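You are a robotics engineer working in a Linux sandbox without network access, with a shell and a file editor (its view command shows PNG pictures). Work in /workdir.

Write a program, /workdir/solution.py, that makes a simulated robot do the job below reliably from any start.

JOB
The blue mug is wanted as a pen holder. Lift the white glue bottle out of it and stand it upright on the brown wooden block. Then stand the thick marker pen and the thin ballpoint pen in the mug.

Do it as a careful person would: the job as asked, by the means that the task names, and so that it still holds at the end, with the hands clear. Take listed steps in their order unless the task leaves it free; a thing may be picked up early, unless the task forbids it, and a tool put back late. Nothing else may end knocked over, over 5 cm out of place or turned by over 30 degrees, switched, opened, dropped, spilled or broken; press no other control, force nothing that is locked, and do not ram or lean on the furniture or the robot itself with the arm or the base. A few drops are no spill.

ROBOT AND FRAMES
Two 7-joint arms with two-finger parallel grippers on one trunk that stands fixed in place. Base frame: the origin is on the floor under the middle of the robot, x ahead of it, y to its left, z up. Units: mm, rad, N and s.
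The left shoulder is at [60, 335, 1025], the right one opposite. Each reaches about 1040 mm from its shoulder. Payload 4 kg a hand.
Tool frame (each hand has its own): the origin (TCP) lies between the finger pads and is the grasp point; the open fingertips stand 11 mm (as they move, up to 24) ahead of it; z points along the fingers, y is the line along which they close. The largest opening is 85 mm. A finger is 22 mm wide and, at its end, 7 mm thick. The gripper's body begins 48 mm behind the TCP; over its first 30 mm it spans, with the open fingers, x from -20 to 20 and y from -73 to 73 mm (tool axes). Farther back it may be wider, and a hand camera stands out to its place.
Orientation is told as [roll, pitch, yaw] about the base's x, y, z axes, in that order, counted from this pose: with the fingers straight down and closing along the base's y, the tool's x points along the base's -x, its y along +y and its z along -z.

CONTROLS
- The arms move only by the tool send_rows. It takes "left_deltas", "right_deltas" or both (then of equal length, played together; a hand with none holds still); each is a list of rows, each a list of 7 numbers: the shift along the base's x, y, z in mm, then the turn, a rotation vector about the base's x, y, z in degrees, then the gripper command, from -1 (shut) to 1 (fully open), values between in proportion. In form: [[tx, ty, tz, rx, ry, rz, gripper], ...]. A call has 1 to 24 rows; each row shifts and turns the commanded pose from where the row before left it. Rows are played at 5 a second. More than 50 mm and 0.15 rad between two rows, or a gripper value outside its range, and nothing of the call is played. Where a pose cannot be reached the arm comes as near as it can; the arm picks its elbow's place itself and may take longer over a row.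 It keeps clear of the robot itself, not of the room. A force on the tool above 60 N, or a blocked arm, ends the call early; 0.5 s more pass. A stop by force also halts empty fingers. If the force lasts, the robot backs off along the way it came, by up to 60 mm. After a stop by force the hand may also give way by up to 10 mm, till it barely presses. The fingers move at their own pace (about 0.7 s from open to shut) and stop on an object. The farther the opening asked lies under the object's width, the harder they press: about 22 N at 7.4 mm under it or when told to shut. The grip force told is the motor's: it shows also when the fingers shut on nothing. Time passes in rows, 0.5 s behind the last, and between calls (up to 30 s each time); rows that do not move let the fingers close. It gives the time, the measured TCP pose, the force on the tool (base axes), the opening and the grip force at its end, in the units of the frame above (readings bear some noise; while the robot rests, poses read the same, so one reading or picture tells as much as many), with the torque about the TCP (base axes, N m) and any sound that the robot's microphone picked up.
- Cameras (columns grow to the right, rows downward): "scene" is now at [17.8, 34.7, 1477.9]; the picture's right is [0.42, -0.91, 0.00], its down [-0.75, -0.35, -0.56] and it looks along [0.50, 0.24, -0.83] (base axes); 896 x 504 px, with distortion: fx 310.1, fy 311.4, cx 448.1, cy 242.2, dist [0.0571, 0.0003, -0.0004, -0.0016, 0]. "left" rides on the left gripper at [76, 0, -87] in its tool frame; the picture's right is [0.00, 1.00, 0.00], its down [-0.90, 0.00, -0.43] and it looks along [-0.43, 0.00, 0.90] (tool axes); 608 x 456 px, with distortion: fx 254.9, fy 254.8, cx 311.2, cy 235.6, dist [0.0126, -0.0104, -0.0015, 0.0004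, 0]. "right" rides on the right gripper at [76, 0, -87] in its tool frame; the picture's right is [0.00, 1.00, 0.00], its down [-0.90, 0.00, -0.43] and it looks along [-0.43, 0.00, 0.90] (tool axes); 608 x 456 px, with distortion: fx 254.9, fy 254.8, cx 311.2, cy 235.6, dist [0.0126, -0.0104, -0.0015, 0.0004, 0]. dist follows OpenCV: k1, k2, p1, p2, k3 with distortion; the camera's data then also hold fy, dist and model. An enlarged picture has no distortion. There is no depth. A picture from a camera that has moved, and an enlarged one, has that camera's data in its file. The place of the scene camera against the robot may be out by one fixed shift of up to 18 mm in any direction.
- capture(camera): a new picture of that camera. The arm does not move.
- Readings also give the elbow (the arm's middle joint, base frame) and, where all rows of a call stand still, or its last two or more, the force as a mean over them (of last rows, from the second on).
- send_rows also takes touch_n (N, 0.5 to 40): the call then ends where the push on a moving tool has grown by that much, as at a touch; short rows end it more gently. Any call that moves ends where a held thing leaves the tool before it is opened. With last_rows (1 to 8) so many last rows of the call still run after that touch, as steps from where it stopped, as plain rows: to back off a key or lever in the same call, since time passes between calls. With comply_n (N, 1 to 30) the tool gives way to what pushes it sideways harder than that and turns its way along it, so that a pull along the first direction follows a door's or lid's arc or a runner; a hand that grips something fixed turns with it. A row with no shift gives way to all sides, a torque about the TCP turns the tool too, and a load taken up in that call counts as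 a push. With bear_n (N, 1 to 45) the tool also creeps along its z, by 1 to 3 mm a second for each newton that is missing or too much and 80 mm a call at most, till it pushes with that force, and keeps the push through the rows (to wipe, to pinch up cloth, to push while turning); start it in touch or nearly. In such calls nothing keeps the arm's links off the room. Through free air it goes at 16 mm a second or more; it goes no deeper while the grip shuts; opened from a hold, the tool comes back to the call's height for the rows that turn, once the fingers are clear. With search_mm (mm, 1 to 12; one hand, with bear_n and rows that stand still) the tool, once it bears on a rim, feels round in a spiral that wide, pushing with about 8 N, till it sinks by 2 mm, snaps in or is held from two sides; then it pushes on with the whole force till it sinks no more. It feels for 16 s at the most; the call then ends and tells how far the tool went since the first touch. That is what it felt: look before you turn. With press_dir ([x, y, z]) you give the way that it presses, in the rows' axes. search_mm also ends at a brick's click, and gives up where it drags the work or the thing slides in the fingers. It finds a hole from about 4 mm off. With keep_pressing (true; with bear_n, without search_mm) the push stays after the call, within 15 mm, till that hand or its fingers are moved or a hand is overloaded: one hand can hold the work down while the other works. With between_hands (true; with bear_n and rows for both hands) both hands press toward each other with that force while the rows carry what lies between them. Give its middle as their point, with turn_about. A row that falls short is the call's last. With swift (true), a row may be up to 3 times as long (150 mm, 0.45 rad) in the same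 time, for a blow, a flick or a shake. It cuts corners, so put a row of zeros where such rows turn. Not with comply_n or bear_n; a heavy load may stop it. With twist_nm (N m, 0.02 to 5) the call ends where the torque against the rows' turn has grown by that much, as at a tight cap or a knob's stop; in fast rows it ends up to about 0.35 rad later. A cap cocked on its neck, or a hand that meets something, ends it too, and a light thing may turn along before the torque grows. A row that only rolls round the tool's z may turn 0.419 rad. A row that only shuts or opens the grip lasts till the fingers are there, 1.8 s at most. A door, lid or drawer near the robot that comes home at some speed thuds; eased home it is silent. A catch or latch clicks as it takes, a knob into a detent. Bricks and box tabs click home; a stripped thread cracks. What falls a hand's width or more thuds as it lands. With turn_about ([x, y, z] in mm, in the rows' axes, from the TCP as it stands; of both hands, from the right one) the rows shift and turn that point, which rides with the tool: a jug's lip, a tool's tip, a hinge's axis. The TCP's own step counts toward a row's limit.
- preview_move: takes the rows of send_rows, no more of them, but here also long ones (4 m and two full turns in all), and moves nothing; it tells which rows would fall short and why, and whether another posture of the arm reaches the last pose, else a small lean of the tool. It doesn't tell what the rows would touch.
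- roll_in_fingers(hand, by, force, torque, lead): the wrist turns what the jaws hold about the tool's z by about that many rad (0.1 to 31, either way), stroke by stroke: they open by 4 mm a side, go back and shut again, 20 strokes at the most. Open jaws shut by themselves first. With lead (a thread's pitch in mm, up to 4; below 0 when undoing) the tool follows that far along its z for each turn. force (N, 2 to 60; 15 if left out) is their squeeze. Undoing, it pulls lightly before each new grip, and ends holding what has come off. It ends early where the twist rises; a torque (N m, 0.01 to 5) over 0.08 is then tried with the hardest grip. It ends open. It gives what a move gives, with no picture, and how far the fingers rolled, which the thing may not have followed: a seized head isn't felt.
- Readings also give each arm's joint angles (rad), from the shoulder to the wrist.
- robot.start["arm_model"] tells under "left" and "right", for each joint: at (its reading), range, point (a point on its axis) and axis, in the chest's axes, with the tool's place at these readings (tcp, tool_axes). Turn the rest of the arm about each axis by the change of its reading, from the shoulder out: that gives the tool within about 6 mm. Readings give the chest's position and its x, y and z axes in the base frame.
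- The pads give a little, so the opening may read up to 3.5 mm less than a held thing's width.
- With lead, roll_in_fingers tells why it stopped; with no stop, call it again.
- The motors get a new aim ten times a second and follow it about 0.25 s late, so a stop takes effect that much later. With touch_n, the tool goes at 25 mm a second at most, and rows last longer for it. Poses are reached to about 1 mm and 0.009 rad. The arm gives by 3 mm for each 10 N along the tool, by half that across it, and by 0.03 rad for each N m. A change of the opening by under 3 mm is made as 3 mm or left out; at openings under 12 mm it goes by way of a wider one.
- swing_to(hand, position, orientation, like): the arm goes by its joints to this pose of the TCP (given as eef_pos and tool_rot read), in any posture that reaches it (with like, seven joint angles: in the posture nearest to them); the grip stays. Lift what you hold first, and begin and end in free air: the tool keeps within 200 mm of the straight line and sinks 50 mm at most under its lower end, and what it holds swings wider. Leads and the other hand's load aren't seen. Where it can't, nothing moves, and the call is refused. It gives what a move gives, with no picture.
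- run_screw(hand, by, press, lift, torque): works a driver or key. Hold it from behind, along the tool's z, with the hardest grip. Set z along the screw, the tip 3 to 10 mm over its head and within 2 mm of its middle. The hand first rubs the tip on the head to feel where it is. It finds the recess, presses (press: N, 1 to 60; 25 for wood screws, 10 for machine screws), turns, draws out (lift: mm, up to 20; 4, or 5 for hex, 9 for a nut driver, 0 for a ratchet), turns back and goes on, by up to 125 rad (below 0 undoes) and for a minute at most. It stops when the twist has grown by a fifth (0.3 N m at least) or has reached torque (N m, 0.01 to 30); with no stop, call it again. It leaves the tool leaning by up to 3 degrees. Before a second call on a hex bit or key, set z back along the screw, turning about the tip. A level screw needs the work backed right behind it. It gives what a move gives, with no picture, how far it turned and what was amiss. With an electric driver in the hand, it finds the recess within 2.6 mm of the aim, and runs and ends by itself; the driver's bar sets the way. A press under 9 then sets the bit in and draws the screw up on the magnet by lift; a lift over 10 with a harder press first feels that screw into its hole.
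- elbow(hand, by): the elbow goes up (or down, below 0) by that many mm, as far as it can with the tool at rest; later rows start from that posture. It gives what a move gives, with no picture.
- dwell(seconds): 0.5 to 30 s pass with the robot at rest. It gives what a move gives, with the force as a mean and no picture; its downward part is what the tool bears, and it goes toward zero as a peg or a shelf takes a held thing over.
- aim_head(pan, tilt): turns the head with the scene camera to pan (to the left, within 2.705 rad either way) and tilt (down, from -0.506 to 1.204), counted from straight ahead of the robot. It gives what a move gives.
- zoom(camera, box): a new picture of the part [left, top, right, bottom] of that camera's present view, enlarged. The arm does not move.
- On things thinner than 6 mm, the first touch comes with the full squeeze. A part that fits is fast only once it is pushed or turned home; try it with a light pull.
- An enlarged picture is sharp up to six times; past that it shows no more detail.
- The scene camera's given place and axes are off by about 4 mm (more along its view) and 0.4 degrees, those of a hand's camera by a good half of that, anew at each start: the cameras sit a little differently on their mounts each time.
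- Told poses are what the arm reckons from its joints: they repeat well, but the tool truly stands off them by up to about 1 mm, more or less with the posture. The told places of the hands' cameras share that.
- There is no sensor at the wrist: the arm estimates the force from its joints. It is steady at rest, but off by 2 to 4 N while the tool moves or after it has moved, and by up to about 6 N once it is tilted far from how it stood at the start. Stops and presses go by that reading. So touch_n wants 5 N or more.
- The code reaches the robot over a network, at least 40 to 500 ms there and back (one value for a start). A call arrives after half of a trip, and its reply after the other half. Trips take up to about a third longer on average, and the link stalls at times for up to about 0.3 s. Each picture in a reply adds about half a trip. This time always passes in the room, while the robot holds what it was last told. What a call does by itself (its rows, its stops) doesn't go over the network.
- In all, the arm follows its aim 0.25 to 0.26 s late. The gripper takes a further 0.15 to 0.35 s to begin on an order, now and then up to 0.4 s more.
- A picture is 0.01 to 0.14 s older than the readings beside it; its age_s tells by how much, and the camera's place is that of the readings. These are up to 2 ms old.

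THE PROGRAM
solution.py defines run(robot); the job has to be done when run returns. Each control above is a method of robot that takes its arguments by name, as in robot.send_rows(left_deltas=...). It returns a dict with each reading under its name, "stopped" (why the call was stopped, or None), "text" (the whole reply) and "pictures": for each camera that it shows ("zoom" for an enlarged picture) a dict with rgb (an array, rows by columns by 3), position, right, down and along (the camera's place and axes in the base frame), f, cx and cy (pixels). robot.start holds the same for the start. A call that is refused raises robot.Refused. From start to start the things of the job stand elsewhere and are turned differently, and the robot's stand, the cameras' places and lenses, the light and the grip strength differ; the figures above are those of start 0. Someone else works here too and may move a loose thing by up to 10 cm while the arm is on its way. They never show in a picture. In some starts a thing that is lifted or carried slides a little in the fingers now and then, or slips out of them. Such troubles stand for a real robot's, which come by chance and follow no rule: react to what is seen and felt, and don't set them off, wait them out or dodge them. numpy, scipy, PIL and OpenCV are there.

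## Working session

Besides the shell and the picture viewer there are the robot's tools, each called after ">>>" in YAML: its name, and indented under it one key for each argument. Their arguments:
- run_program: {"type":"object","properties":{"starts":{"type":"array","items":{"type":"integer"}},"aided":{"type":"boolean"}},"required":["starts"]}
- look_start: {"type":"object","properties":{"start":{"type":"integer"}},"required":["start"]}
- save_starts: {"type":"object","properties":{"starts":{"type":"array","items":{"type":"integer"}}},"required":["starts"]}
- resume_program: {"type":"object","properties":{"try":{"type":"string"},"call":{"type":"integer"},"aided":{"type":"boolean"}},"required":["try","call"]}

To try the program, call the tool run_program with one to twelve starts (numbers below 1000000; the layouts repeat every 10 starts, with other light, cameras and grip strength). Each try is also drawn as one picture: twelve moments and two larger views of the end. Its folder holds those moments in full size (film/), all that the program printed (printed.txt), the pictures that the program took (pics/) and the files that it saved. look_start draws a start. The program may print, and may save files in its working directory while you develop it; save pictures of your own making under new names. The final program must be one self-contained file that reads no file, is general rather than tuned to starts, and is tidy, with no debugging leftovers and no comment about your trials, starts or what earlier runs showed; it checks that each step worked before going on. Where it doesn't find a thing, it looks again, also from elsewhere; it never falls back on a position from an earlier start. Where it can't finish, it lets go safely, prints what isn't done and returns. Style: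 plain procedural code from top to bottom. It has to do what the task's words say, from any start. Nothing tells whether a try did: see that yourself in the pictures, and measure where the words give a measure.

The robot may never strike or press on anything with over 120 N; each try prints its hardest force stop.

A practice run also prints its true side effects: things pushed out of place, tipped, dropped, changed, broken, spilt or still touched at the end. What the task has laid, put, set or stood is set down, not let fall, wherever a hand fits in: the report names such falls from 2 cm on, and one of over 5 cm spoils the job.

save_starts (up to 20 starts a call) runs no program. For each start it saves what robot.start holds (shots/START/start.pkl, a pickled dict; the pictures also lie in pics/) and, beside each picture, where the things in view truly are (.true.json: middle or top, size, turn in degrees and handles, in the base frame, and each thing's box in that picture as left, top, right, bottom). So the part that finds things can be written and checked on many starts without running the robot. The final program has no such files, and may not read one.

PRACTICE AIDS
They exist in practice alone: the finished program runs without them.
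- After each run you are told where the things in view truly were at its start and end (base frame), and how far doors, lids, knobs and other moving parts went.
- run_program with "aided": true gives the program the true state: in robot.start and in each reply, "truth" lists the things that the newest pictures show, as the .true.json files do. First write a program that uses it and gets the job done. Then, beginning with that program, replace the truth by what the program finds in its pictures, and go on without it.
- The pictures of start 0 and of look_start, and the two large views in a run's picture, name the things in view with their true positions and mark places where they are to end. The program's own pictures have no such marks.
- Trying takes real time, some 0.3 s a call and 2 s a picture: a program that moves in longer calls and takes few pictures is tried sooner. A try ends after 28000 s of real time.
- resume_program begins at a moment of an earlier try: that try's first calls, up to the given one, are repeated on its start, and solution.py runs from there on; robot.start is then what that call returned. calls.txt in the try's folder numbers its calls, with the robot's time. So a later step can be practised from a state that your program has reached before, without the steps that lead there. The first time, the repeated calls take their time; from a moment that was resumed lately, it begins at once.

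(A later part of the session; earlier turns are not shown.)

```bash
cd /workdir; cat dev/p1_shapes.py dev/p3_motion.py
```

```text
"""Stands the glue bottle on the wooden block, then the marker and the ballpoint pen in the mug.

A hand that is not working waits at a post from which its camera watches the bench. Each thing
is found by fitting its coloured shape to the pictures of all three cameras, and every move is
checked against these shapes. Units are mm and degrees. A tool pose is (x, y, z, heading, roll,
tilt): tilt 0 points the fingers down, a positive tilt raises them toward the heading, camera on top.
"""
import itertools
from contextlib import suppress
from functools import lru_cache
from types import SimpleNamespace

import cv2
import numpy as np
from scipy.ndimage import maximum_filter1d
from scipy.optimize import least_squares
from scipy.spatial import ConvexHull
from scipy.spatial.transform import Rotation

HANDS = ("left", "right")
CAMERAS = ("scene", "left", "right")
PENS = ("marker", "ballpoint")
UP = np.array([0.0, 0.0, 1.0])

ZONE_X, ZONE_Y = (400, 1080), (-420, 420)  # what the arms can reach of the bench
ZONE_MIDDLE = np.array([740, 0, 780])
CLUTTER_HEIGHT = 90                        # assumed for whatever else covers the wood

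POST = (480, 340, 1080, -50, 0, 55)        # poses of the left hand; the right one's are mirror images
POST_JOINTS = np.array([-0.8, 0.2, -0.2, 2.0, -1.0, 1.2, 2.1])  # elbow up, with room to turn in every joint
LOOKOUTS = [(660, 130, 1090, -25, 0, 25), (760, 330, 1080, -65, 0, 45), (520, 120, 1120, -30, 0, 10)]
COARSE = (12, 6, 3, 1.5, 0.7, 0.3)         # steps of a fit that may start far off
CHANCE = 0.3                               # a shape matches this well by chance
OPEN = 85
HEADROOM = 25                              # under the hand and its load on the way
TOO_COSTLY = 7                             # a plan of this cost is too tight or too far to reach

MUG_HEIGHT, MUG_FLOOR, MUG_BORE = 95, 7, 35.5
BLOCK_HEIGHT = 22
NECK_HEIGHT, CAP_WIDTH = 125, 29           # the pads cover the bottle's cap from its neck up
NOZZLE_HEIGHT = 165                        # where fingers that slide off the cap catch again
LENGTH = {"bottle": 175, "marker": 135, "ballpoint": 118}
LYING_WIDTH = {"bottle": 66, "marker": 17.5, "ballpoint": 9}
LYING_HEIGHT = {"bottle": 21, "marker": 9, "ballpoint": 4.5}  # of the axis
GRIP_STATIONS = {"bottle": (90, 50), "marker": (122, 13), "ballpoint": (110, 8)}  # toward either end
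TARGET = {"bottle": "block", "marker": "mug", "ballpoint": "mug"}


# ---------------------------------------------------------------- frames and shapes

def frame(position=(0, 0, 0), rotation=np.eye(3)):
    """A 4 x 4 pose, or a stack of them."""
    shape = np.broadcast_shapes(np.shape(position)[:-1], np.shape(rotation)[:-2])
    result = np.tile(np.eye(4), shape + (1, 1))
    result[..., :3, :3] = rotation
    result[..., :3, 3] = position
    return result


def carry(pose, points):
    """Points of a pose's own frame (or of each in a stack) in the outer frame."""
    return points @ np.swapaxes(pose[..., :3, :3], -1, -2) + pose[..., None, :3, 3]


def within(pose, points):
    """Points of the outer frame in a pose's own frame."""
    return (points - pose[:3, 3]) @ pose[:3, :3]


def on_axis(pose, station):
    return pose[..., :3, 3] + station * pose[..., :3, 2]


def turned_about(pivot, rotation_vector):
    turn = Rotation.from_rotvec(rotation_vector).as_matrix()
    return frame(pivot - turn @ pivot, turn)


def unit(vector):
    return vector / np.linalg.norm(vector, axis=-1, keepdims=True)


def bearing(vector):
    return np.degrees(np.arctan2(vector[..., 1], vector[..., 0]))


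def nearest_turn(angle, reference):
    return reference + (angle - reference + 180) % 360 - 180


def box(xs, ys, zs):
    return np.array(list(itertools.product(xs, ys, zs)), float)


def turned(*rings, sides=16):
    """Corners of a solid round z, from rings of (z, radius) or (z, radius in x, radius in y)."""
    angles = np.arange(sides) * 2 * np.pi / sides
    return np.array([(r[1] * np.cos(a), r[-1] * np.sin(a), r[0]) for r in rings for a in angles])


def handle_parts():
    line = [(38, 78), (55, 81), (68, 70), (72, 56), (66, 40), (54, 25), (38, 17)]
    ball = np.vstack([np.diag([3.5, 6.5, 3.5]), -np.diag([3.5, 6.5, 3.5]), box((-2, 2), (-4, 4), (-2, 2))])
    return [("blue", np.vstack([ball + (a[0], 0, a[1]), ball + (b[0], 0, b[1])]))
            for a, b in zip(line, line[1:])]


# Each thing as convex parts with their colours; z runs up from the foot, or along a pen.
PARTS = {
    "mug": [("blue", turned((0, 36), (4, 38.5), (MUG_HEIGHT, 38.5), sides=24)),
            ("any", turned((MUG_HEIGHT - 0.1, 38.5), (MUG_HEIGHT, 38.5), sides=24))] + handle_parts(),
    "bottle": [("label", turned((0, 30, 18), (4, 33, 21), (92, 33, 21))),
               ("label", turned((92, 33, 21), (100, 33, 21), (133, 13))),
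               ("purple", turned((133, 14.3), (151, 14.3))),
               ("purple", turned((151, 7), (175, 3)))],
    "block": [("brown", np.vstack([box((-60, 60), (-35, 35), (2, 19)),
                                   box((-57, 57), (-32, 32), (0, BLOCK_HEIGHT))]))],
    "marker": [("black", turned((0, 8.3), (8, 8.3))),
               ("white", turned((8, 8.6), (87, 8.6))),
               ("black", turned((87, 9), (135, 9)))],
    "ballpoint": [("teal or black", turned((0, 4.1), (35, 4.1), sides=8)),
                  ("teal", turned((35, 4.1), (71, 4.1), sides=8)),
                  ("black", turned((71, 4.7), (104, 4.7), (118, 1), sides=8))],
}
KEY_PART = {"mug": 0, "bottle": 2, "block": 0, "marker": 1, "ballpoint": 1}  # the most telling one
WEIGHT = {"purple": 3, "teal": 2, "label": 0.35, "any": 0}                   # of a colour, if not 1


def middle(name):
    """The middle of a thing's most telling part, in its own frame."""
    corners = PARTS[name][KEY_PART[name]][1]
    return (corners.min(0) + corners.max(0)) / 2


def fingertip(opening):
    """How far the fingertips stand ahead of the TCP."""
    return np.sqrt(57.15 ** 2 - (opening / 2 - 5.7) ** 2) - 33


def hand_parts(opening):
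    """The hand as (convex part, room to leave round it), in the tool frame; fingers first."""
    half, tip = opening / 2, fingertip(opening)
    finger = np.vstack([box((-11, 11), (half, half + 7), (tip - 38, tip)),
                        box((-8, 8), (half + 13,), (tip - 42, tip - 7))])
    linkage = np.vstack([box((-14, 14), (half + 1, half + 29), (tip - 42,)),
                         box((-19, 19), (half + 1,), (tip - 50,)),
                         box((-19, 19), (60 + half / 6,), (-58 - 0.6 * half, -70 - 0.6 * half)),
                         box((-19, 19), (7, 38), (-85,))])
    mirror = np.array([1, -1, 1])
    return [(finger, 0), (finger * mirror, 0), (linkage, 2), (linkage * mirror, 2),
            (box((-20, 20), (-22, 22), (-100, -48)), 2),
            (box((-54, -20), (-16, 16), (-122, -80)), 5),
            (box((68, 106), (-15, 15), (-117, -80)), 5),
            (box((36, 75), (-46, 46), (-163, -134)), 6),
            (turned((-98, 38), (-260, 38), sides=8), 6),
            (turned((-250, 52), (-358, 52), sides=8), 10)]


def skin(corners, spacing):
    """Points spread along the edges of a convex part."""
    edges = {tuple(sorted(pair)) for face in ConvexHull(corners).simplices
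             for pair in itertools.combinations(face, 2)}
    points = np.vstack([corners] + [
        np.linspace(corners[a], corners[b], 2 + int(np.linalg.norm(corners[a] - corners[b]) / spacing))
        for a, b in sorted(edges)])
    return points[np.unique(np.round(points / spacing), axis=0, return_index=True)[1]]


@lru_cache(maxsize=None)
def hand_skin(opening):
    """Points on the hand, the room to leave round each, and which of them are on the fingers."""
    parts = [(skin(corners, 7 + 2.2 * room), room) for corners, room in hand_parts(opening)]
    rooms = np.concatenate([np.full(len(points), room) for points, room in parts])
    return np.vstack([points for points, _ in parts]), rooms, rooms == 0


@lru_cache(maxsize=None)
def thing_skin(name):
    spacing = {"bottle": 14, "marker": 7, "ballpoint": 4}[name]
    return np.vstack([skin(corners, spacing) for _, corners in PARTS[name]])


@lru_cache(maxsize=None)
def thing_faces(name):
    """The planes that bound each part of a thing, and the corners of a box round all of it."""
    corners = np.vstack([part for _, part in PARTS[name]])
    faces = [np.unique(ConvexHull(part).equations.round(3), axis=0) for _, part in PARTS[name]]
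    return faces, corners.min(0), corners.max(0)


def gap_to(name, pose, points, far=40.0):
    """How far each point is from a thing (below 0: inside it), up to `far`."""
    faces, low, high = thing_faces(name)
    local = within(pose, points)
    near = np.all((local > low - far) & (local < high + far), axis=-1)
    local = local[near]
    found = np.min([(local @ planes[:, :3].T + planes[:, 3]).max(1) for planes in faces], axis=0)
    if name == "mug":
        found = np.maximum(found, MUG_BORE - np.hypot(local[:, 0], local[:, 1]))
    gaps = np.full(near.shape, far)
    gaps[near] = np.minimum(found, far)
    return gaps


def displacement(name, before, after):
    """How far a thing has moved between two poses; the spin of a round thing hardly counts."""
    marks = np.array([[0, 0, 0], [0, 0, LENGTH.get(name, 0)], [30 if name == "block" else 3, 0, 0]], float)
    return np.linalg.norm(carry(after, marks) - carry(before, marks), axis=1).max()


# ---------------------------------------------------------------- moving a hand

def tool_frames(poses):
    angles = np.reshape(poses[..., 3:], (-1, 3)) * [1, 1, -1]
    turns = Rotation.from_euler("ZXY", angles, degrees=True).as_matrix() * [1, -1, -1]
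    return frame(poses[..., :3], turns.reshape(poses.shape[:-1] + (3, 3)))


def tool_frame(w, hand):
    turn = Rotation.from_euler("xyz", w.read[hand + "_tool_rot"]).as_matrix()
    return frame(w.read[hand + "_eef_pos"], turn * [-1, 1, -1])


def tool_pose(w, hand):
    tool = tool_frame(w, hand)
    heading, roll, dip = Rotation.from_matrix(tool[:3, :3] * [1, -1, -1]).as_euler("ZXY", degrees=True)
    return np.r_[tool[:3, 3], nearest_turn(heading, w.arms[hand].heading), roll, -dip]


def mirrored(hand, pose):
    return np.array(pose, float) * (1 if hand == "left" else np.array([1, -1, 1, -1, -1, 1]))


def shifted(poses, shift):
    return poses + np.concatenate([shift, np.zeros_like(shift)], -1)


def apart(a, b):
    """The way between tool poses, with a degree counted as 4.5 mm."""
    return np.maximum(np.linalg.norm((a - b)[..., :3], axis=-1), 4.5 * np.linalg.norm((a - b)[..., 3:], axis=-1))


def spaced(waypoints, pace, most=1000):
    """Poses at even steps along the lines between waypoints."""
    waypoints = np.array(waypoints)
    way = np.r_[0, np.cumsum(apart(waypoints[1:], waypoints[:-1]))]
    stations = np.linspace(0, way[-1], 1 + min(most, 1 + int(way[-1] / pace)))
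    return np.column_stack([np.interp(stations, way, column) for column in waypoints.T])


def rows_for(w, hand, poses):
    """The rows that lead a hand from where it is through these poses."""
    tools = np.concatenate([tool_frame(w, hand)[None], tool_frames(poses)])
    turns = Rotation.from_matrix(tools[1:, :3, :3] @ np.swapaxes(tools[:-1, :3, :3], 1, 2))
    grip = np.full(len(poses), 2 * w.arms[hand].opening / OPEN - 1)
    return {hand + "_deltas": np.c_[np.diff(tools[:, :3, 3], axis=0), turns.as_rotvec(degrees=True), grip].tolist()}


def can_follow(w, hand, waypoints):
    poses = spaced([tool_pose(w, hand), *waypoints], 30, most=24)[1:]
    try:
        return "every row is in reach" in w.robot.preview_move(**rows_for(w, hand, poses))["text"]
    except w.robot.Refused:
        return False


def follow(w, hand, waypoints, pace, **options):
    """Moves a hand through waypoints at `pace` mm a row; tells whether it got to the last one."""
    path = spaced([tool_pose(w, hand), *waypoints], pace)[1:]
    for first in range(0, len(path), 24):
        poses = path[first:first + 24]
        try:
            w.read = w.robot.send_rows(**rows_for(w, hand, poses), **options)
        except w.robot.Refused:
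            return False
        w.arms[hand].heading = tool_pose(w, hand)[3]
        if w.read["stopped"] or apart(tool_pose(w, hand), poses[-1]) > 12:
            return False
    return True


def set_opening(w, hand, opening):
    """Opens or shuts the fingers, and tells how wide they stand then."""
    w.arms[hand].opening = opening
    w.read = w.robot.send_rows(**{hand + "_deltas": [[0, 0, 0, 0, 0, 0, 2 * opening / OPEN - 1]]})
    return w.read[hand + "_grip_width"]


def holding(w):
    """Whether a hand still holds a thing, going by its opening; one that has left it is forgotten."""
    if not w.held:
        return False
    name, width = w.held.name, w.read[w.held.hand + "_grip_width"]
    if width < 3:
        print(f"The {name} has left the fingers.")
        del w.poses[name]
        w.held = None
    elif w.held.width == CAP_WIDTH and width < 18:
        print("The bottle has slid down and hangs by its nozzle.")
        w.held.grip, w.held.width = w.held.grip @ frame((NECK_HEIGHT - NOZZLE_HEIGHT) * UP), width
    return w.held is not None


# ---------------------------------------------------------------- reach and room

def wrist_offset(w, hand, poses):
    """From the shoulder to the wrist."""
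    return on_axis(tool_frames(poses), -w.arms[hand].hand) - w.arms[hand].shoulder


def in_reach(w, hand, poses):
    """The poses, drawn level toward the shoulder or pushed from it as far as the arm needs."""
    offset = wrist_offset(w, hand, poses)
    out = np.linalg.norm(offset[..., :2], axis=-1, keepdims=True)
    least, most = (np.sqrt(np.maximum(reach ** 2 - offset[..., 2:] ** 2, 200 ** 2)) for reach in (330, 700))
    return shifted(poses, offset * [1, 1, 0] * (np.clip(out, least, most) / out - 1))


def strain(w, hand, poses):
    """What it costs that the arm, elbow up, stretches, twists and bends its wrist so far.

    The fingers are to hang below the line of the forearm: above it the wrist would flip over."""
    arm, offset = w.arms[hand], wrist_offset(w, hand, poses)
    reach = np.linalg.norm(offset, axis=-1)
    cosine = np.clip((arm.fore ** 2 + reach ** 2 - arm.upper ** 2) / (2 * arm.fore * reach), -1, 1)
    rise = np.arcsin(offset[..., 2] / reach) - np.arccos(cosine)
    fingers = tool_frames(poses)[..., :3, 2]
    out, up = (fingers * unit(offset * [1, 1, 0])).sum(-1), fingers[..., 2]
    bend = np.degrees(np.arccos(np.clip(out * np.cos(rise) + up * np.sin(rise), -1, 1)))
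    hang = out * np.sin(rise) - up * np.cos(rise)
    shares = np.minimum(np.abs([(reach - 510) / 208, (poses[..., 3] - bearing(offset)) / 160, bend / 114]), 2)
    return (0.3 * shares ** 2 + TOO_COSTLY * shares ** 30).sum(0) + 20 * np.maximum(0.25 - hang, 0) ** 2


def tightness(room):
    """What it costs to have only so many mm of room."""
    return 8 * np.exp(-room / 3.5)


def off_clutter(w, points):
    """How far points are, seen from above, from whatever else covers the bench (below 0: over it)."""
    cells = np.clip((points[..., :2] - (ZONE_X[0], ZONE_Y[0])) / 5, 0, np.array(w.clutter.shape) - 1).astype(int)
    return w.clutter[cells[..., 0], cells[..., 1]]


def crowding(w, points, rooms, ignored):
    """What it costs that points (by plan, pose and point) come near the things and the clutter."""
    clutter = np.maximum(off_clutter(w, points), points[..., 2] - w.table - CLUTTER_HEIGHT) - rooms
    cost = 4 * np.clip((15 - clutter.min((1, 2))) / 45, 0, 1)
    for name in w.poses.keys() - ignored:
        cost += tightness((gap_to(name, w.poses[name], points, far=25.0) - rooms).min((1, 2)))
    return cost


def misgiving(w, goals):
    """What it costs to go again near where a move was blocked or a grip missed."""
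    return sum(1.5 * np.exp(-apart(goals, goal) / 100) for goal in w.missed)


def hand_cost(w, hand, paths, opening, ignored=frozenset()):
    """What it costs to take a hand along each of these paths."""
    points, rooms, fingers = hand_skin(opening)
    points = carry(tool_frames(paths), points)
    other_hand = on_axis(tool_frame(w, HANDS[hand == "left"]), -60)
    return (strain(w, hand, paths).max(1) + crowding(w, points, rooms, ignored)
            + tightness((points[..., 2] - w.table - rooms)[..., ~fingers].min((1, 2)))
            + tightness(np.linalg.norm(points - other_hand, axis=-1).min((1, 2)) - 120))


def shaft(w, hand, poses, heights):
    """The way straight up from each pose, as far as the arm's reach allows."""
    return in_reach(w, hand, shifted(poses[..., None, :], np.outer(heights, UP)))


def ground_under(w, points):
    """The height that points must keep above. An empty hand leaves room for things being moved."""
    margin = HEADROOM if w.held else 115
    ground = w.table + np.clip(margin - 2 * off_clutter(w, points), 0 if w.held else CLUTTER_HEIGHT, CLUTTER_HEIGHT)
    for name in w.poses.keys() - {w.held and w.held.name}:
        corners = carry(w.poses[name], np.vstack([part for _, part in PARTS[name]]))
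        sides = ConvexHull(corners[:, :2]).equations
        over = (points[..., :2] @ sides[:, :2].T + sides[:, 2]).max(-1) < margin
        ground = np.where(over, np.maximum(ground, corners[:, 2].max()), ground)
    return ground


def route(w, hand, goal):
    """A way over all that is under it, to above the goal: level for an empty hand, low for a load."""
    start = tool_pose(w, hand)
    halfway = (start + goal) / 2
    body = hand_skin(w.arms[hand].opening)[0]
    if w.held:
        body = np.vstack([body, carry(w.held.grip, thing_skin(w.held.name))])
        halfway[3] = (2 * start[3] + goal[3]) / 3  # raised before it is turned, a pen stays over the bench
    elif apart(start, goal) > 200:
        halfway[5] = min(halfway[5], 15)  # with the fingers hanging, the wrist cannot flip over
    crossing = in_reach(w, hand, spaced([start, halfway, goal], 20))
    for _ in range(3):
        points = carry(tool_frames(crossing), body)
        lowest = points[..., 2].min(1)
        needed = lowest + (ground_under(w, points) - points[..., 2]).max(1) + HEADROOM
        level = maximum_filter1d(needed, 3) if w.held else np.maximum(needed.max(), lowest)
        crossing = in_reach(w, hand, shifted(crossing, np.outer(level - lowest, UP)))
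    return [*shaft(w, hand, start, np.arange(20, crossing[0, 2] - start[2], 20)), *crossing]


def lifting_way(w, height):
    """The way up for a thing just gripped; if it lies under the mug's handle, it is drawn out first."""
    hand, name = w.held.hand, w.held.name
    here, axis = tool_pose(w, hand), (tool_frame(w, hand) @ w.held.grip)[:3, 2]
    draws, rises = np.arange(-120, 121, 15) * w.held.lying, np.arange(5, MUG_HEIGHT, 5)
    paths = shifted(here, draws[:, None, None] * axis * [1, 1, 0] + np.outer(rises, UP))
    load = carry(tool_frames(paths) @ w.held.grip, thing_skin(name))
    cost = np.abs(draws) / 20 + hand_cost(w, hand, paths, w.held.width, {name}) + crowding(w, load, 0, {name})
    return paths[np.argmin(cost), rises <= height]


def park(w, hand):
    """Takes an empty hand back to its post, and its arm to the usual posture there."""
    post = mirrored(hand, POST)
    for _ in range(3):
        if apart(tool_pose(w, hand), post) > 12:
            follow(w, hand, [*route(w, hand, post), post], 30)
    if w.arms[hand].opening < OPEN:
        set_opening(w, hand, OPEN)
        w.read = w.robot.elbow(hand=hand, by=200)
    astray = np.abs(w.read[hand + "_joint angles"] - POST_JOINTS).max() > 1.2
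    if astray and apart(tool_pose(w, hand), post) <= 12:
        with suppress(w.robot.Refused):
            w.read = w.robot.swing_to(hand=hand, position=w.read[hand + "_eef_pos"],
                                      orientation=w.read[hand + "_tool_rot"], like=POST_JOINTS.tolist())


# ---------------------------------------------------------------- planning grips and placings

def grip_choices(w, name, hand):
    """The ways to take a thing, each with the tool's pose, the opening and what speaks against it."""
    pose = w.poses[name]
    ahead = bearing(pose[:3, 3] - w.arms[hand].shoulder)
    choices = []
    if name == "bottle" and pose[2, 2] > 0.8:
        for turn, tilt in itertools.product(range(-60, 61, 15), (20, 30, 40, 50, 60)):
            choices.append(SimpleNamespace(
                key=(hand, turn, tilt), lying=False, station=NECK_HEIGHT, spot=on_axis(pose, NECK_HEIGHT),
                pad=(-10, 0, fingertip(CAP_WIDTH) - 1), angles=(ahead + turn, 0, tilt), upright=tilt,
                width=CAP_WIDTH, opening=70, cost=(turn / 45) ** 2 + ((tilt - 40) / 40) ** 2))
    else:
        # A lying thing is taken by the pads' corners near one end, so that it can be raised on the other.
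        width, slants, skews = LYING_WIDTH[name], (-45, -20, 10, 20, 30, 36, 42), (0, -15, 15, -30, 30)
        for end, slant, skew, spare in itertools.product((1, -1), slants, skews, (20, 12)):
            outward, station = end * pose[:3, 2], GRIP_STATIONS[name][end < 0]
            spot = on_axis(pose, station) - min(LYING_HEIGHT[name] - 1, 11) * UP
            choices.append(SimpleNamespace(
                key=(hand, end, slant, skew, spare), lying=True, station=station,
                spot=np.r_[spot[:2], max(spot[2], w.table + 1)], pad=(11 * np.sign(slant), 0, fingertip(width)),
                angles=(nearest_turn(bearing(outward) + skew, ahead), 0, np.degrees(np.arcsin(outward[2])) - slant),
                upright=(90 if name in PENS else 90 * end) - slant,
                width=width, opening=min(OPEN, round(width + spare + abs(skew) / 5)),
                cost=((slant - 36) / 30) ** 2 + abs(skew) / 25 + (name == "ballpoint" and end == 1)))
    over_target = on_axis(w.poses[TARGET[name]], 140)
    facing = bearing(over_target - w.arms[hand].shoulder)
    for choice in choices:
        turn = tool_frames(np.r_[0, 0, 0, choice.angles])[:3, :3]
        choice.hand, choice.goal = hand, np.r_[choice.spot - turn @ choice.pad, choice.angles]
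        choice.cost += min(strain(w, hand, np.r_[over_target, facing, 0, choice.upright - 10 * (name in PENS)]), 4)
    return choices


def as_held(w, name, plan, tool):
    """A thing as it will sit in the tool once the jaws have centred it."""
    local = np.linalg.inv(tool) @ w.poses[name]
    axis = unit(local[:3, 2] * [1, 0, 1])
    turn = Rotation.align_vectors([axis], [local[:3, 2]])[0].as_matrix()
    grip = frame(on_axis(local, plan.station) * [1, 0, 1] - plan.station * axis, turn @ local[:3, :3])
    foot = LENGTH[name] if name in PENS and plan.station < LENGTH[name] / 2 else 0
    return SimpleNamespace(name=name, hand=plan.hand, grip=grip, foot=foot, width=plan.width, lying=plan.lying)


def grips(w, name, previous):
    """Yields plans for taking a thing, best first: to bring it to its target, else to a better place."""
    plans = [plan for hand in ([previous.hand] if previous else HANDS) for plan in grip_choices(w, name, hand)]
    for plan in plans:
        path = shaft(w, plan.hand, plan.goal, (20, 45, 70, 100, 130, 165, 200))
        plan.near = path[1 if plan.lying else 2]
        if not plan.lying:
            path[:5] = shifted(plan.goal, np.outer((20, 45, 70, 100, 130), UP))
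        plan.risk = hand_cost(w, plan.hand, np.vstack([plan.goal, path])[None], plan.opening)[0]
        plan.cost += plan.risk + misgiving(w, plan.goal)
    keep = previous and previous.key
    plans = sorted((plan for plan in plans if plan.risk < TOO_COSTLY), key=lambda plan: plan.cost - (plan.key == keep))
    for target, plan in itertools.product((TARGET[name], None), plans[:12]):
        if plan.key == keep or placings(w, as_held(w, name, plan, tool_frames(plan.goal)), target, None):
            yield plan


def next_grip_cost(w, name, poses):
    """What it will cost the handier hand to take a thing at a good slant, once it lies in each of these poses."""
    points, rooms, _ = hand_skin(min(OPEN, round(LYING_WIDTH[name] + 20)))
    costs = []
    for hand, end in itertools.product(HANDS, (1, -1) if name in PENS else (1,)):
        spots = on_axis(poses, GRIP_STATIONS[name][end < 0])[:, :2]
        heading = nearest_turn(bearing(end * poses[:, :3, 2]), bearing(spots - w.arms[hand].shoulder[:2]))
        goals = np.column_stack(np.broadcast_arrays(*spots.T, w.table + 27, heading, 0, -36))
        costs.append(strain(w, hand, goals) + crowding(w, carry(tool_frames(goals[:, None]), points), rooms, {name}))
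    return np.min(costs, axis=0)


def placings(w, held, target, previous):
    """Plans for setting a held thing down on the block, in the mug or on the bench, best first.

    A plan is searched as six numbers: the hand's turn from the heading of its arm, its roll, the
    thing's lean away from the hand, the (x, y) of its foot from the middle, and the gap under it."""
    name, hand = held.name, held.hand
    foot = on_axis(held.grip, held.foot)
    down = unit(foot - on_axis(held.grip, LENGTH[name] / 2))
    upright = np.degrees(np.arctan2(-down[0], down[2]))
    if target == "mug":
        spot, lean = on_axis(w.poses["mug"], MUG_FLOOR), 10
        low, high = np.array([(-60, -18, -18, -25, -25, -4), (60, 18, 22, 25, 25, 10)])
    elif target == "block":
        spot, lean = on_axis(w.poses["block"], BLOCK_HEIGHT), 0
        low, high = np.array([(-60, 0, 0, 0, 0, 0), (60, 0, 0, 0, 0, 0)])
    else:
        spot, lean = np.array([w.front + 180, 0, w.table]), 90 * np.sign(upright) * held.lying
        low, high = np.sort([(-150, 0, lean - 36 * (name in PENS), -80, -250, 0), (150, 0, lean, 80, 250, 0)], axis=0)
    opening = min(OPEN, round(held.width + (12 if name in PENS else 26)))
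    load = carry(held.grip, thing_skin(name))
    lowest = np.vstack([load, hand_parts(held.width)[0][0], hand_parts(held.width)[1][0]])

    def rate(numbers):
        feet = spot + np.c_[numbers[:, 3:5], np.zeros(len(numbers))]
        heading = bearing(feet - w.arms[hand].shoulder) + numbers[:, 0]
        goals = np.c_[np.zeros_like(feet), heading, numbers[:, 1], upright - numbers[:, 2]]
        turns = tool_frames(goals)[:, :3, :3]
        goals[:, :2] = (feet - turns @ foot)[:, :2]
        goals[:, 2] = spot[2] + numbers[:, 5] - (turns[:, 2] @ lowest.T).min(1)
        out = -turns @ down if target == "mug" else np.tile(UP, (len(goals), 1))
        depth = (MUG_HEIGHT - MUG_FLOOR if target == "mug" else 10) + HEADROOM - numbers[:, 5:]
        paths = np.stack([shifted(goals, share * depth * out / out[:, 2:]) for share in (0, 0.5, 1)], 1)
        clear = shifted(goals, 55 * unit(UP - turns[:, :, 2]))
        risk = (hand_cost(w, hand, np.concatenate([paths, clear[:, None]], 1), opening, {name})
                + crowding(w, carry(tool_frames(paths), load), 0, {name, "block"} if target == "block" else {name}))
        cost = risk + misgiving(w, goals)
        cost += (((numbers[:, :3] - (0, 0, lean)) / (60 if target else 200, 25, 25)) ** 2).sum(1)
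        if target == "mug":
            # A pen is to lean outward a little, close to the rim that it will rest on, and to touch the floor.
            at_rim = numbers[:, 3:5] + (MUG_HEIGHT - MUG_FLOOR) * out[:, :2] / out[:, 2:]
            cost += (((MUG_BORE - LYING_HEIGHT[name] - 9 - np.linalg.norm(at_rim, axis=1)) / 7) ** 2
                     + (((numbers[:, 3:5] - 0.3 * at_rim) / 12) ** 2).sum(1) + ((numbers[:, 5] + 4) / 16) ** 2)
        elif target == "block":
            cost += 1.5 * (turns @ held.grip[:3, 0] @ w.poses["block"][:3, 1]) ** 2
        elif held.lying:
            cost += next_grip_cost(w, name, tool_frames(goals) @ held.grip)
        return [SimpleNamespace(hand=hand, opening=0, release=opening, numbers=numbers[i], gap=numbers[i, 5],
                                goal=goals[i], near=paths[i, 2], clear=clear[i], cost=cost[i], risk=risk[i])
                for i in range(len(numbers))]

    dice = np.random.default_rng(0)
    plans = rate(dice.uniform(low, high, (240 if target != "block" else 40, 6)))
    for spread in (0.15, 0.08, 0.04):
        best = np.repeat([plan.numbers for plan in sorted(plans, key=lambda plan: plan.cost)[:8]], 10, 0)
        plans += rate(np.clip(dice.normal(best, spread * (high - low)), low, high))
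    if previous:
        plans += rate(previous.numbers[None])
        plans[-1].cost -= 0.7
    varied = []
    for plan in sorted(plans, key=lambda plan: plan.cost):
        if plan.risk < TOO_COSTLY and all(abs(plan.goal[3] - other.goal[3]) > 12 for other in varied):
            varied.append(plan)
    return varied
```

```bash
cd /workdir; cat dev/p4_task.py
```

```text
# ---------------------------------------------------------------- looking

def look(w, margin=110):
    """Finds the things anew, within some margin of where they were; gives the names of those that showed."""
    if holding(w):
        w.poses[w.held.name] = tool_frame(w, w.held.hand) @ w.held.grip
    zone = box(ZONE_X, ZONE_Y, (w.table, w.table + 150))
    around = np.vstack([on_axis(pose, LENGTH.get(name, 0) / 2) + turned((-40, margin), (100, 60), sides=8)
                        for name, pose in w.poses.items()])
    w.views = [take_view(w, name, zone if name == "scene" else around) for name in CAMERAS]
    loose = [name for name in PARTS if not (w.held and name == w.held.name)]
    new = [name for name in loose if name not in w.poses and find(w, name, w.views)]
    align_cameras(w, w.views, [name for name in loose if name in w.poses and is_level(w.poses[name])])
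    for name in set(new) & set(PENS):
        del w.poses[name]  # a thin thing is told from its likenesses better in aligned views
    if w.held:
        w.poses[w.held.name] = tool_frame(w, w.held.hand) @ w.held.grip
        if not in_mug(w, w.held.name, w.poses[w.held.name]):
            find_held(w, w.views)
    return {name for name in loose if find(w, name, w.views)}


def from_elsewhere(w):
    """Yields with both hands at their posts, then with each of them at each of its lookouts."""
    yield
    for lookout in LOOKOUTS:
        for hand in HANDS:
            follow(w, hand, [in_reach(w, hand, mirrored(hand, lookout))], 30)
            try:
                yield
            finally:
                follow(w, hand, [mirrored(hand, POST)], 30)


def survey(w):
    """Looks the bench over, from more places if need be; gives the names of the things that showed."""
    for hand in HANDS:
        park(w, hand)
    seen = look(w, 110 if len(w.poses) == len(PARTS) else 250)
    map_clutter(w, w.views)
    if len(seen) == len(PARTS) and not w.backdrop:
        keep_backdrop(w, w.views[0])
    if len(seen) < len(PARTS):
        for _ in from_elsewhere(w):
            seen |= look(w, 350)
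            if len(seen) == len(PARTS):
                break
    return seen


def is_done(w, name):
    """Whether a thing stands where the job wants it."""
    pose = w.poses[name]
    if name in PENS:
        return in_mug(w, name, pose)
    foot = within(w.poses["block"], pose[:3, 3])
    return pose[2, 2] > 0.99 and abs(foot[0]) < 30 and abs(foot[1]) < 17


# ---------------------------------------------------------------- taking and setting down

def close_in(w, needed, planner):
    """Brings a hand by stages to where its last step begins, looking and planning anew after each."""
    plan, was_holding = None, holding(w)
    for _ in range(8):
        previous, plan = plan, None
        for option in planner(previous):
            hand, here = option.hand, tool_pose(w, option.hand)
            w.arms[hand].opening = option.opening
            if apart(here, option.near) < 20:
                return option
            way_down = shaft(w, hand, option.near, np.arange(0, 300, 10))
            above = apart(way_down, here).min() < 30
            way = way_down[apart(way_down, here).argmin()::-1] if above else route(w, hand, option.near)
            if can_follow(w, hand, [*way, option.near, option.goal]):
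                plan = option
                break
        if plan is None:
            return None
        if not above:
            follow(w, hand, way, 15 if w.held else 30)
        elif not follow(w, hand, way, 10, touch_n=12):
            w.missed.append(plan.goal)
        if holding(w) != was_holding or not (needed <= look(w) or needed <= look(w, 350)):
            return None
    return None


def lower(w, plan, beyond=0):
    """Goes the last step of a plan, feeling for a touch; gives how far above the goal it ended."""
    way = unit((plan.goal - plan.near)[:3])
    if follow(w, plan.hand, [plan.near], 8) and follow(w, plan.hand, [shifted(plan.goal, -12 * way)], 4, touch_n=8):
        follow(w, plan.hand, [shifted(plan.goal, beyond * way)], 1, touch_n=6)
    return (tool_pose(w, plan.hand) - plan.goal)[2]


def take(w, name):
    """Grips a thing and lifts it a little; tells whether the hand holds it well."""
    plan = close_in(w, {name}, lambda previous: grips(w, name, previous))
    if plan is None:
        return False
    hand = plan.hand
    if name in PENS:
        # The fingertips feel for the bench, then rise by what they will advance in shutting.
        advance = (fingertip(plan.width) - fingertip(plan.opening)) * np.cos(np.radians(plan.goal[5]))
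        height = lower(w, plan, beyond=advance + 14) + advance + 1.4
        felt, arrived = w.read["stopped"], height < 7
        if arrived:
            follow(w, hand, [shifted(plan.goal, (height if felt else 0) * UP)], 2)
    else:
        felt, arrived = False, lower(w, plan) < 3
    if not arrived or abs(set_opening(w, hand, 0) - plan.width) > 4.5:
        w.missed.append(plan.goal)
        set_opening(w, hand, plan.opening)
        follow(w, hand, [plan.near], 8)
        return False
    if felt and is_level(w.poses[name]):
        note_bench_height(w, w.table + height)
        w.poses[name] = frame(height * UP) @ w.poses[name]
    w.held = as_held(w, name, plan, tool_frame(w, hand))
    gripped_at = on_axis(w.held.grip, plan.station)
    lifted = follow(w, hand, lifting_way(w, 60 if in_mug(w, name, w.poses[name]) else HEADROOM), 8)
    if holding(w) and lifted:
        look(w)
    if holding(w) and (not lifted or np.linalg.norm(on_axis(w.held.grip, plan.station) - gripped_at) > 12):
        print(f"The {name} is not held well enough to be carried.")
        put_back(w)
    return holding(w)


def let_go(w, opening, clear):
    """Opens the fingers and draws them clear."""
    hand, name = w.held.hand, w.held.name
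    pose = tool_frame(w, hand) @ w.held.grip
    if name == "bottle" and pose[2, 2] > 0.95:
        pose = resting_pose(w, name, False, np.r_[pose[:2, 3], 60 * np.radians(bearing(pose[:3, 0]))])
    w.poses[name], w.held = pose, None
    set_opening(w, hand, opening)
    follow(w, hand, [clear], 6)


def put_back(w):
    """Lowers the held thing on to what is right under it, and lets go."""
    hand, here = w.held.hand, tool_pose(w, w.held.hand)
    follow(w, hand, [shifted(here, (w.table - here[2]) * UP)], 2, touch_n=6)
    if holding(w):
        let_go(w, min(OPEN, round(w.held.width + 25)), here)


def set_down(w, target):
    """Sets the held thing down on or in its target (None: on the bench) and lets go once it is there."""
    for _ in range(4):
        plan = holding(w) and close_in(w, {target} - {None}, lambda previous: placings(w, w.held, target, previous))
        if not plan:
            return
        aimed_at = target and w.poses[target][:3, 3]
        gap = lower(w, plan, beyond=0 if target == "mug" else 20) + plan.gap
        borne = gap < 16 and (target == "mug" or w.read["stopped"])
        if not holding(w):
            return
        if borne and target:
            borne = (target in look(w) and np.linalg.norm(w.poses[target][:3, 3] - aimed_at) < 10
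                     and is_done(w, w.held.name))
        if borne:
            let_go(w, plan.release, plan.clear + tool_pose(w, plan.hand) - plan.goal)
            return
        w.missed.append(plan.goal)
        follow(w, plan.hand, [plan.near], 8)
        look(w)


# ---------------------------------------------------------------- the job

def set_up(robot):
    """All that the program knows at the start."""
    start = robot.start
    w = SimpleNamespace(robot=robot, read=start, arms={}, cameras={}, poses={}, backdrop=None, held=None, missed=[])
    chest = frame(start["chest position"], np.transpose(start["chest axes"]))
    for hand in HANDS:
        model = start["arm_model"][hand]
        shoulder, elbow, wrist, tcp = carry(chest, np.array(model["point"][1::2] + [model["tcp"]]))
        upper, fore, length = np.linalg.norm([elbow - shoulder, wrist - elbow, tcp - wrist], axis=1)
        heading = bearing(wrist - shoulder) + np.degrees(model["axis"][6][2] * model["at"][6])
        w.arms[hand] = SimpleNamespace(shoulder=shoulder, upper=upper, fore=fore, hand=length,
                                       heading=heading, opening=OPEN)
    for name, picture in start["pictures"].items():
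        w.cameras[name] = SimpleNamespace(
            size=np.array(picture["rgb"].shape[1::-1]), f=picture["f"], centre=np.array([picture["cx"], picture["cy"]]),
            error=np.eye(4), wood=np.float32([0.03, -0.12, 5]))
    return w


def run(robot):
    w = set_up(robot)
    robot.aim_head(pan=0.0, tilt=0.78)
    for hand in HANDS:
        follow(w, hand, [mirrored(hand, POST)], 30)
    if not any(find_bench(w, [take_view(w, name) for name in CAMERAS]) for _ in from_elsewhere(w)):
        print("Not done: the mug is not to be seen, so nothing was moved.")
        return

    tries = dict.fromkeys(TARGET, 0)
    while True:
        seen = survey(w)
        left = [name for name, target in TARGET.items() if not ({name, target} <= seen and is_done(w, name))]
        if not left:
            print("Done: the glue bottle stands on the block, and both pens stand in the mug.")
            return
        name = left[0]
        if tries[name] == 10 or not {name, TARGET[name]} <= seen:
            print("Not done, or not to be seen:", ", ".join(f"the {name} to the {TARGET[name]}" for name in left))
            return
        tries[name] += 1
        if take(w, name):
            set_down(w, TARGET[name])
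        if holding(w):
            set_down(w, None)
        if holding(w):
            put_back(w)
```

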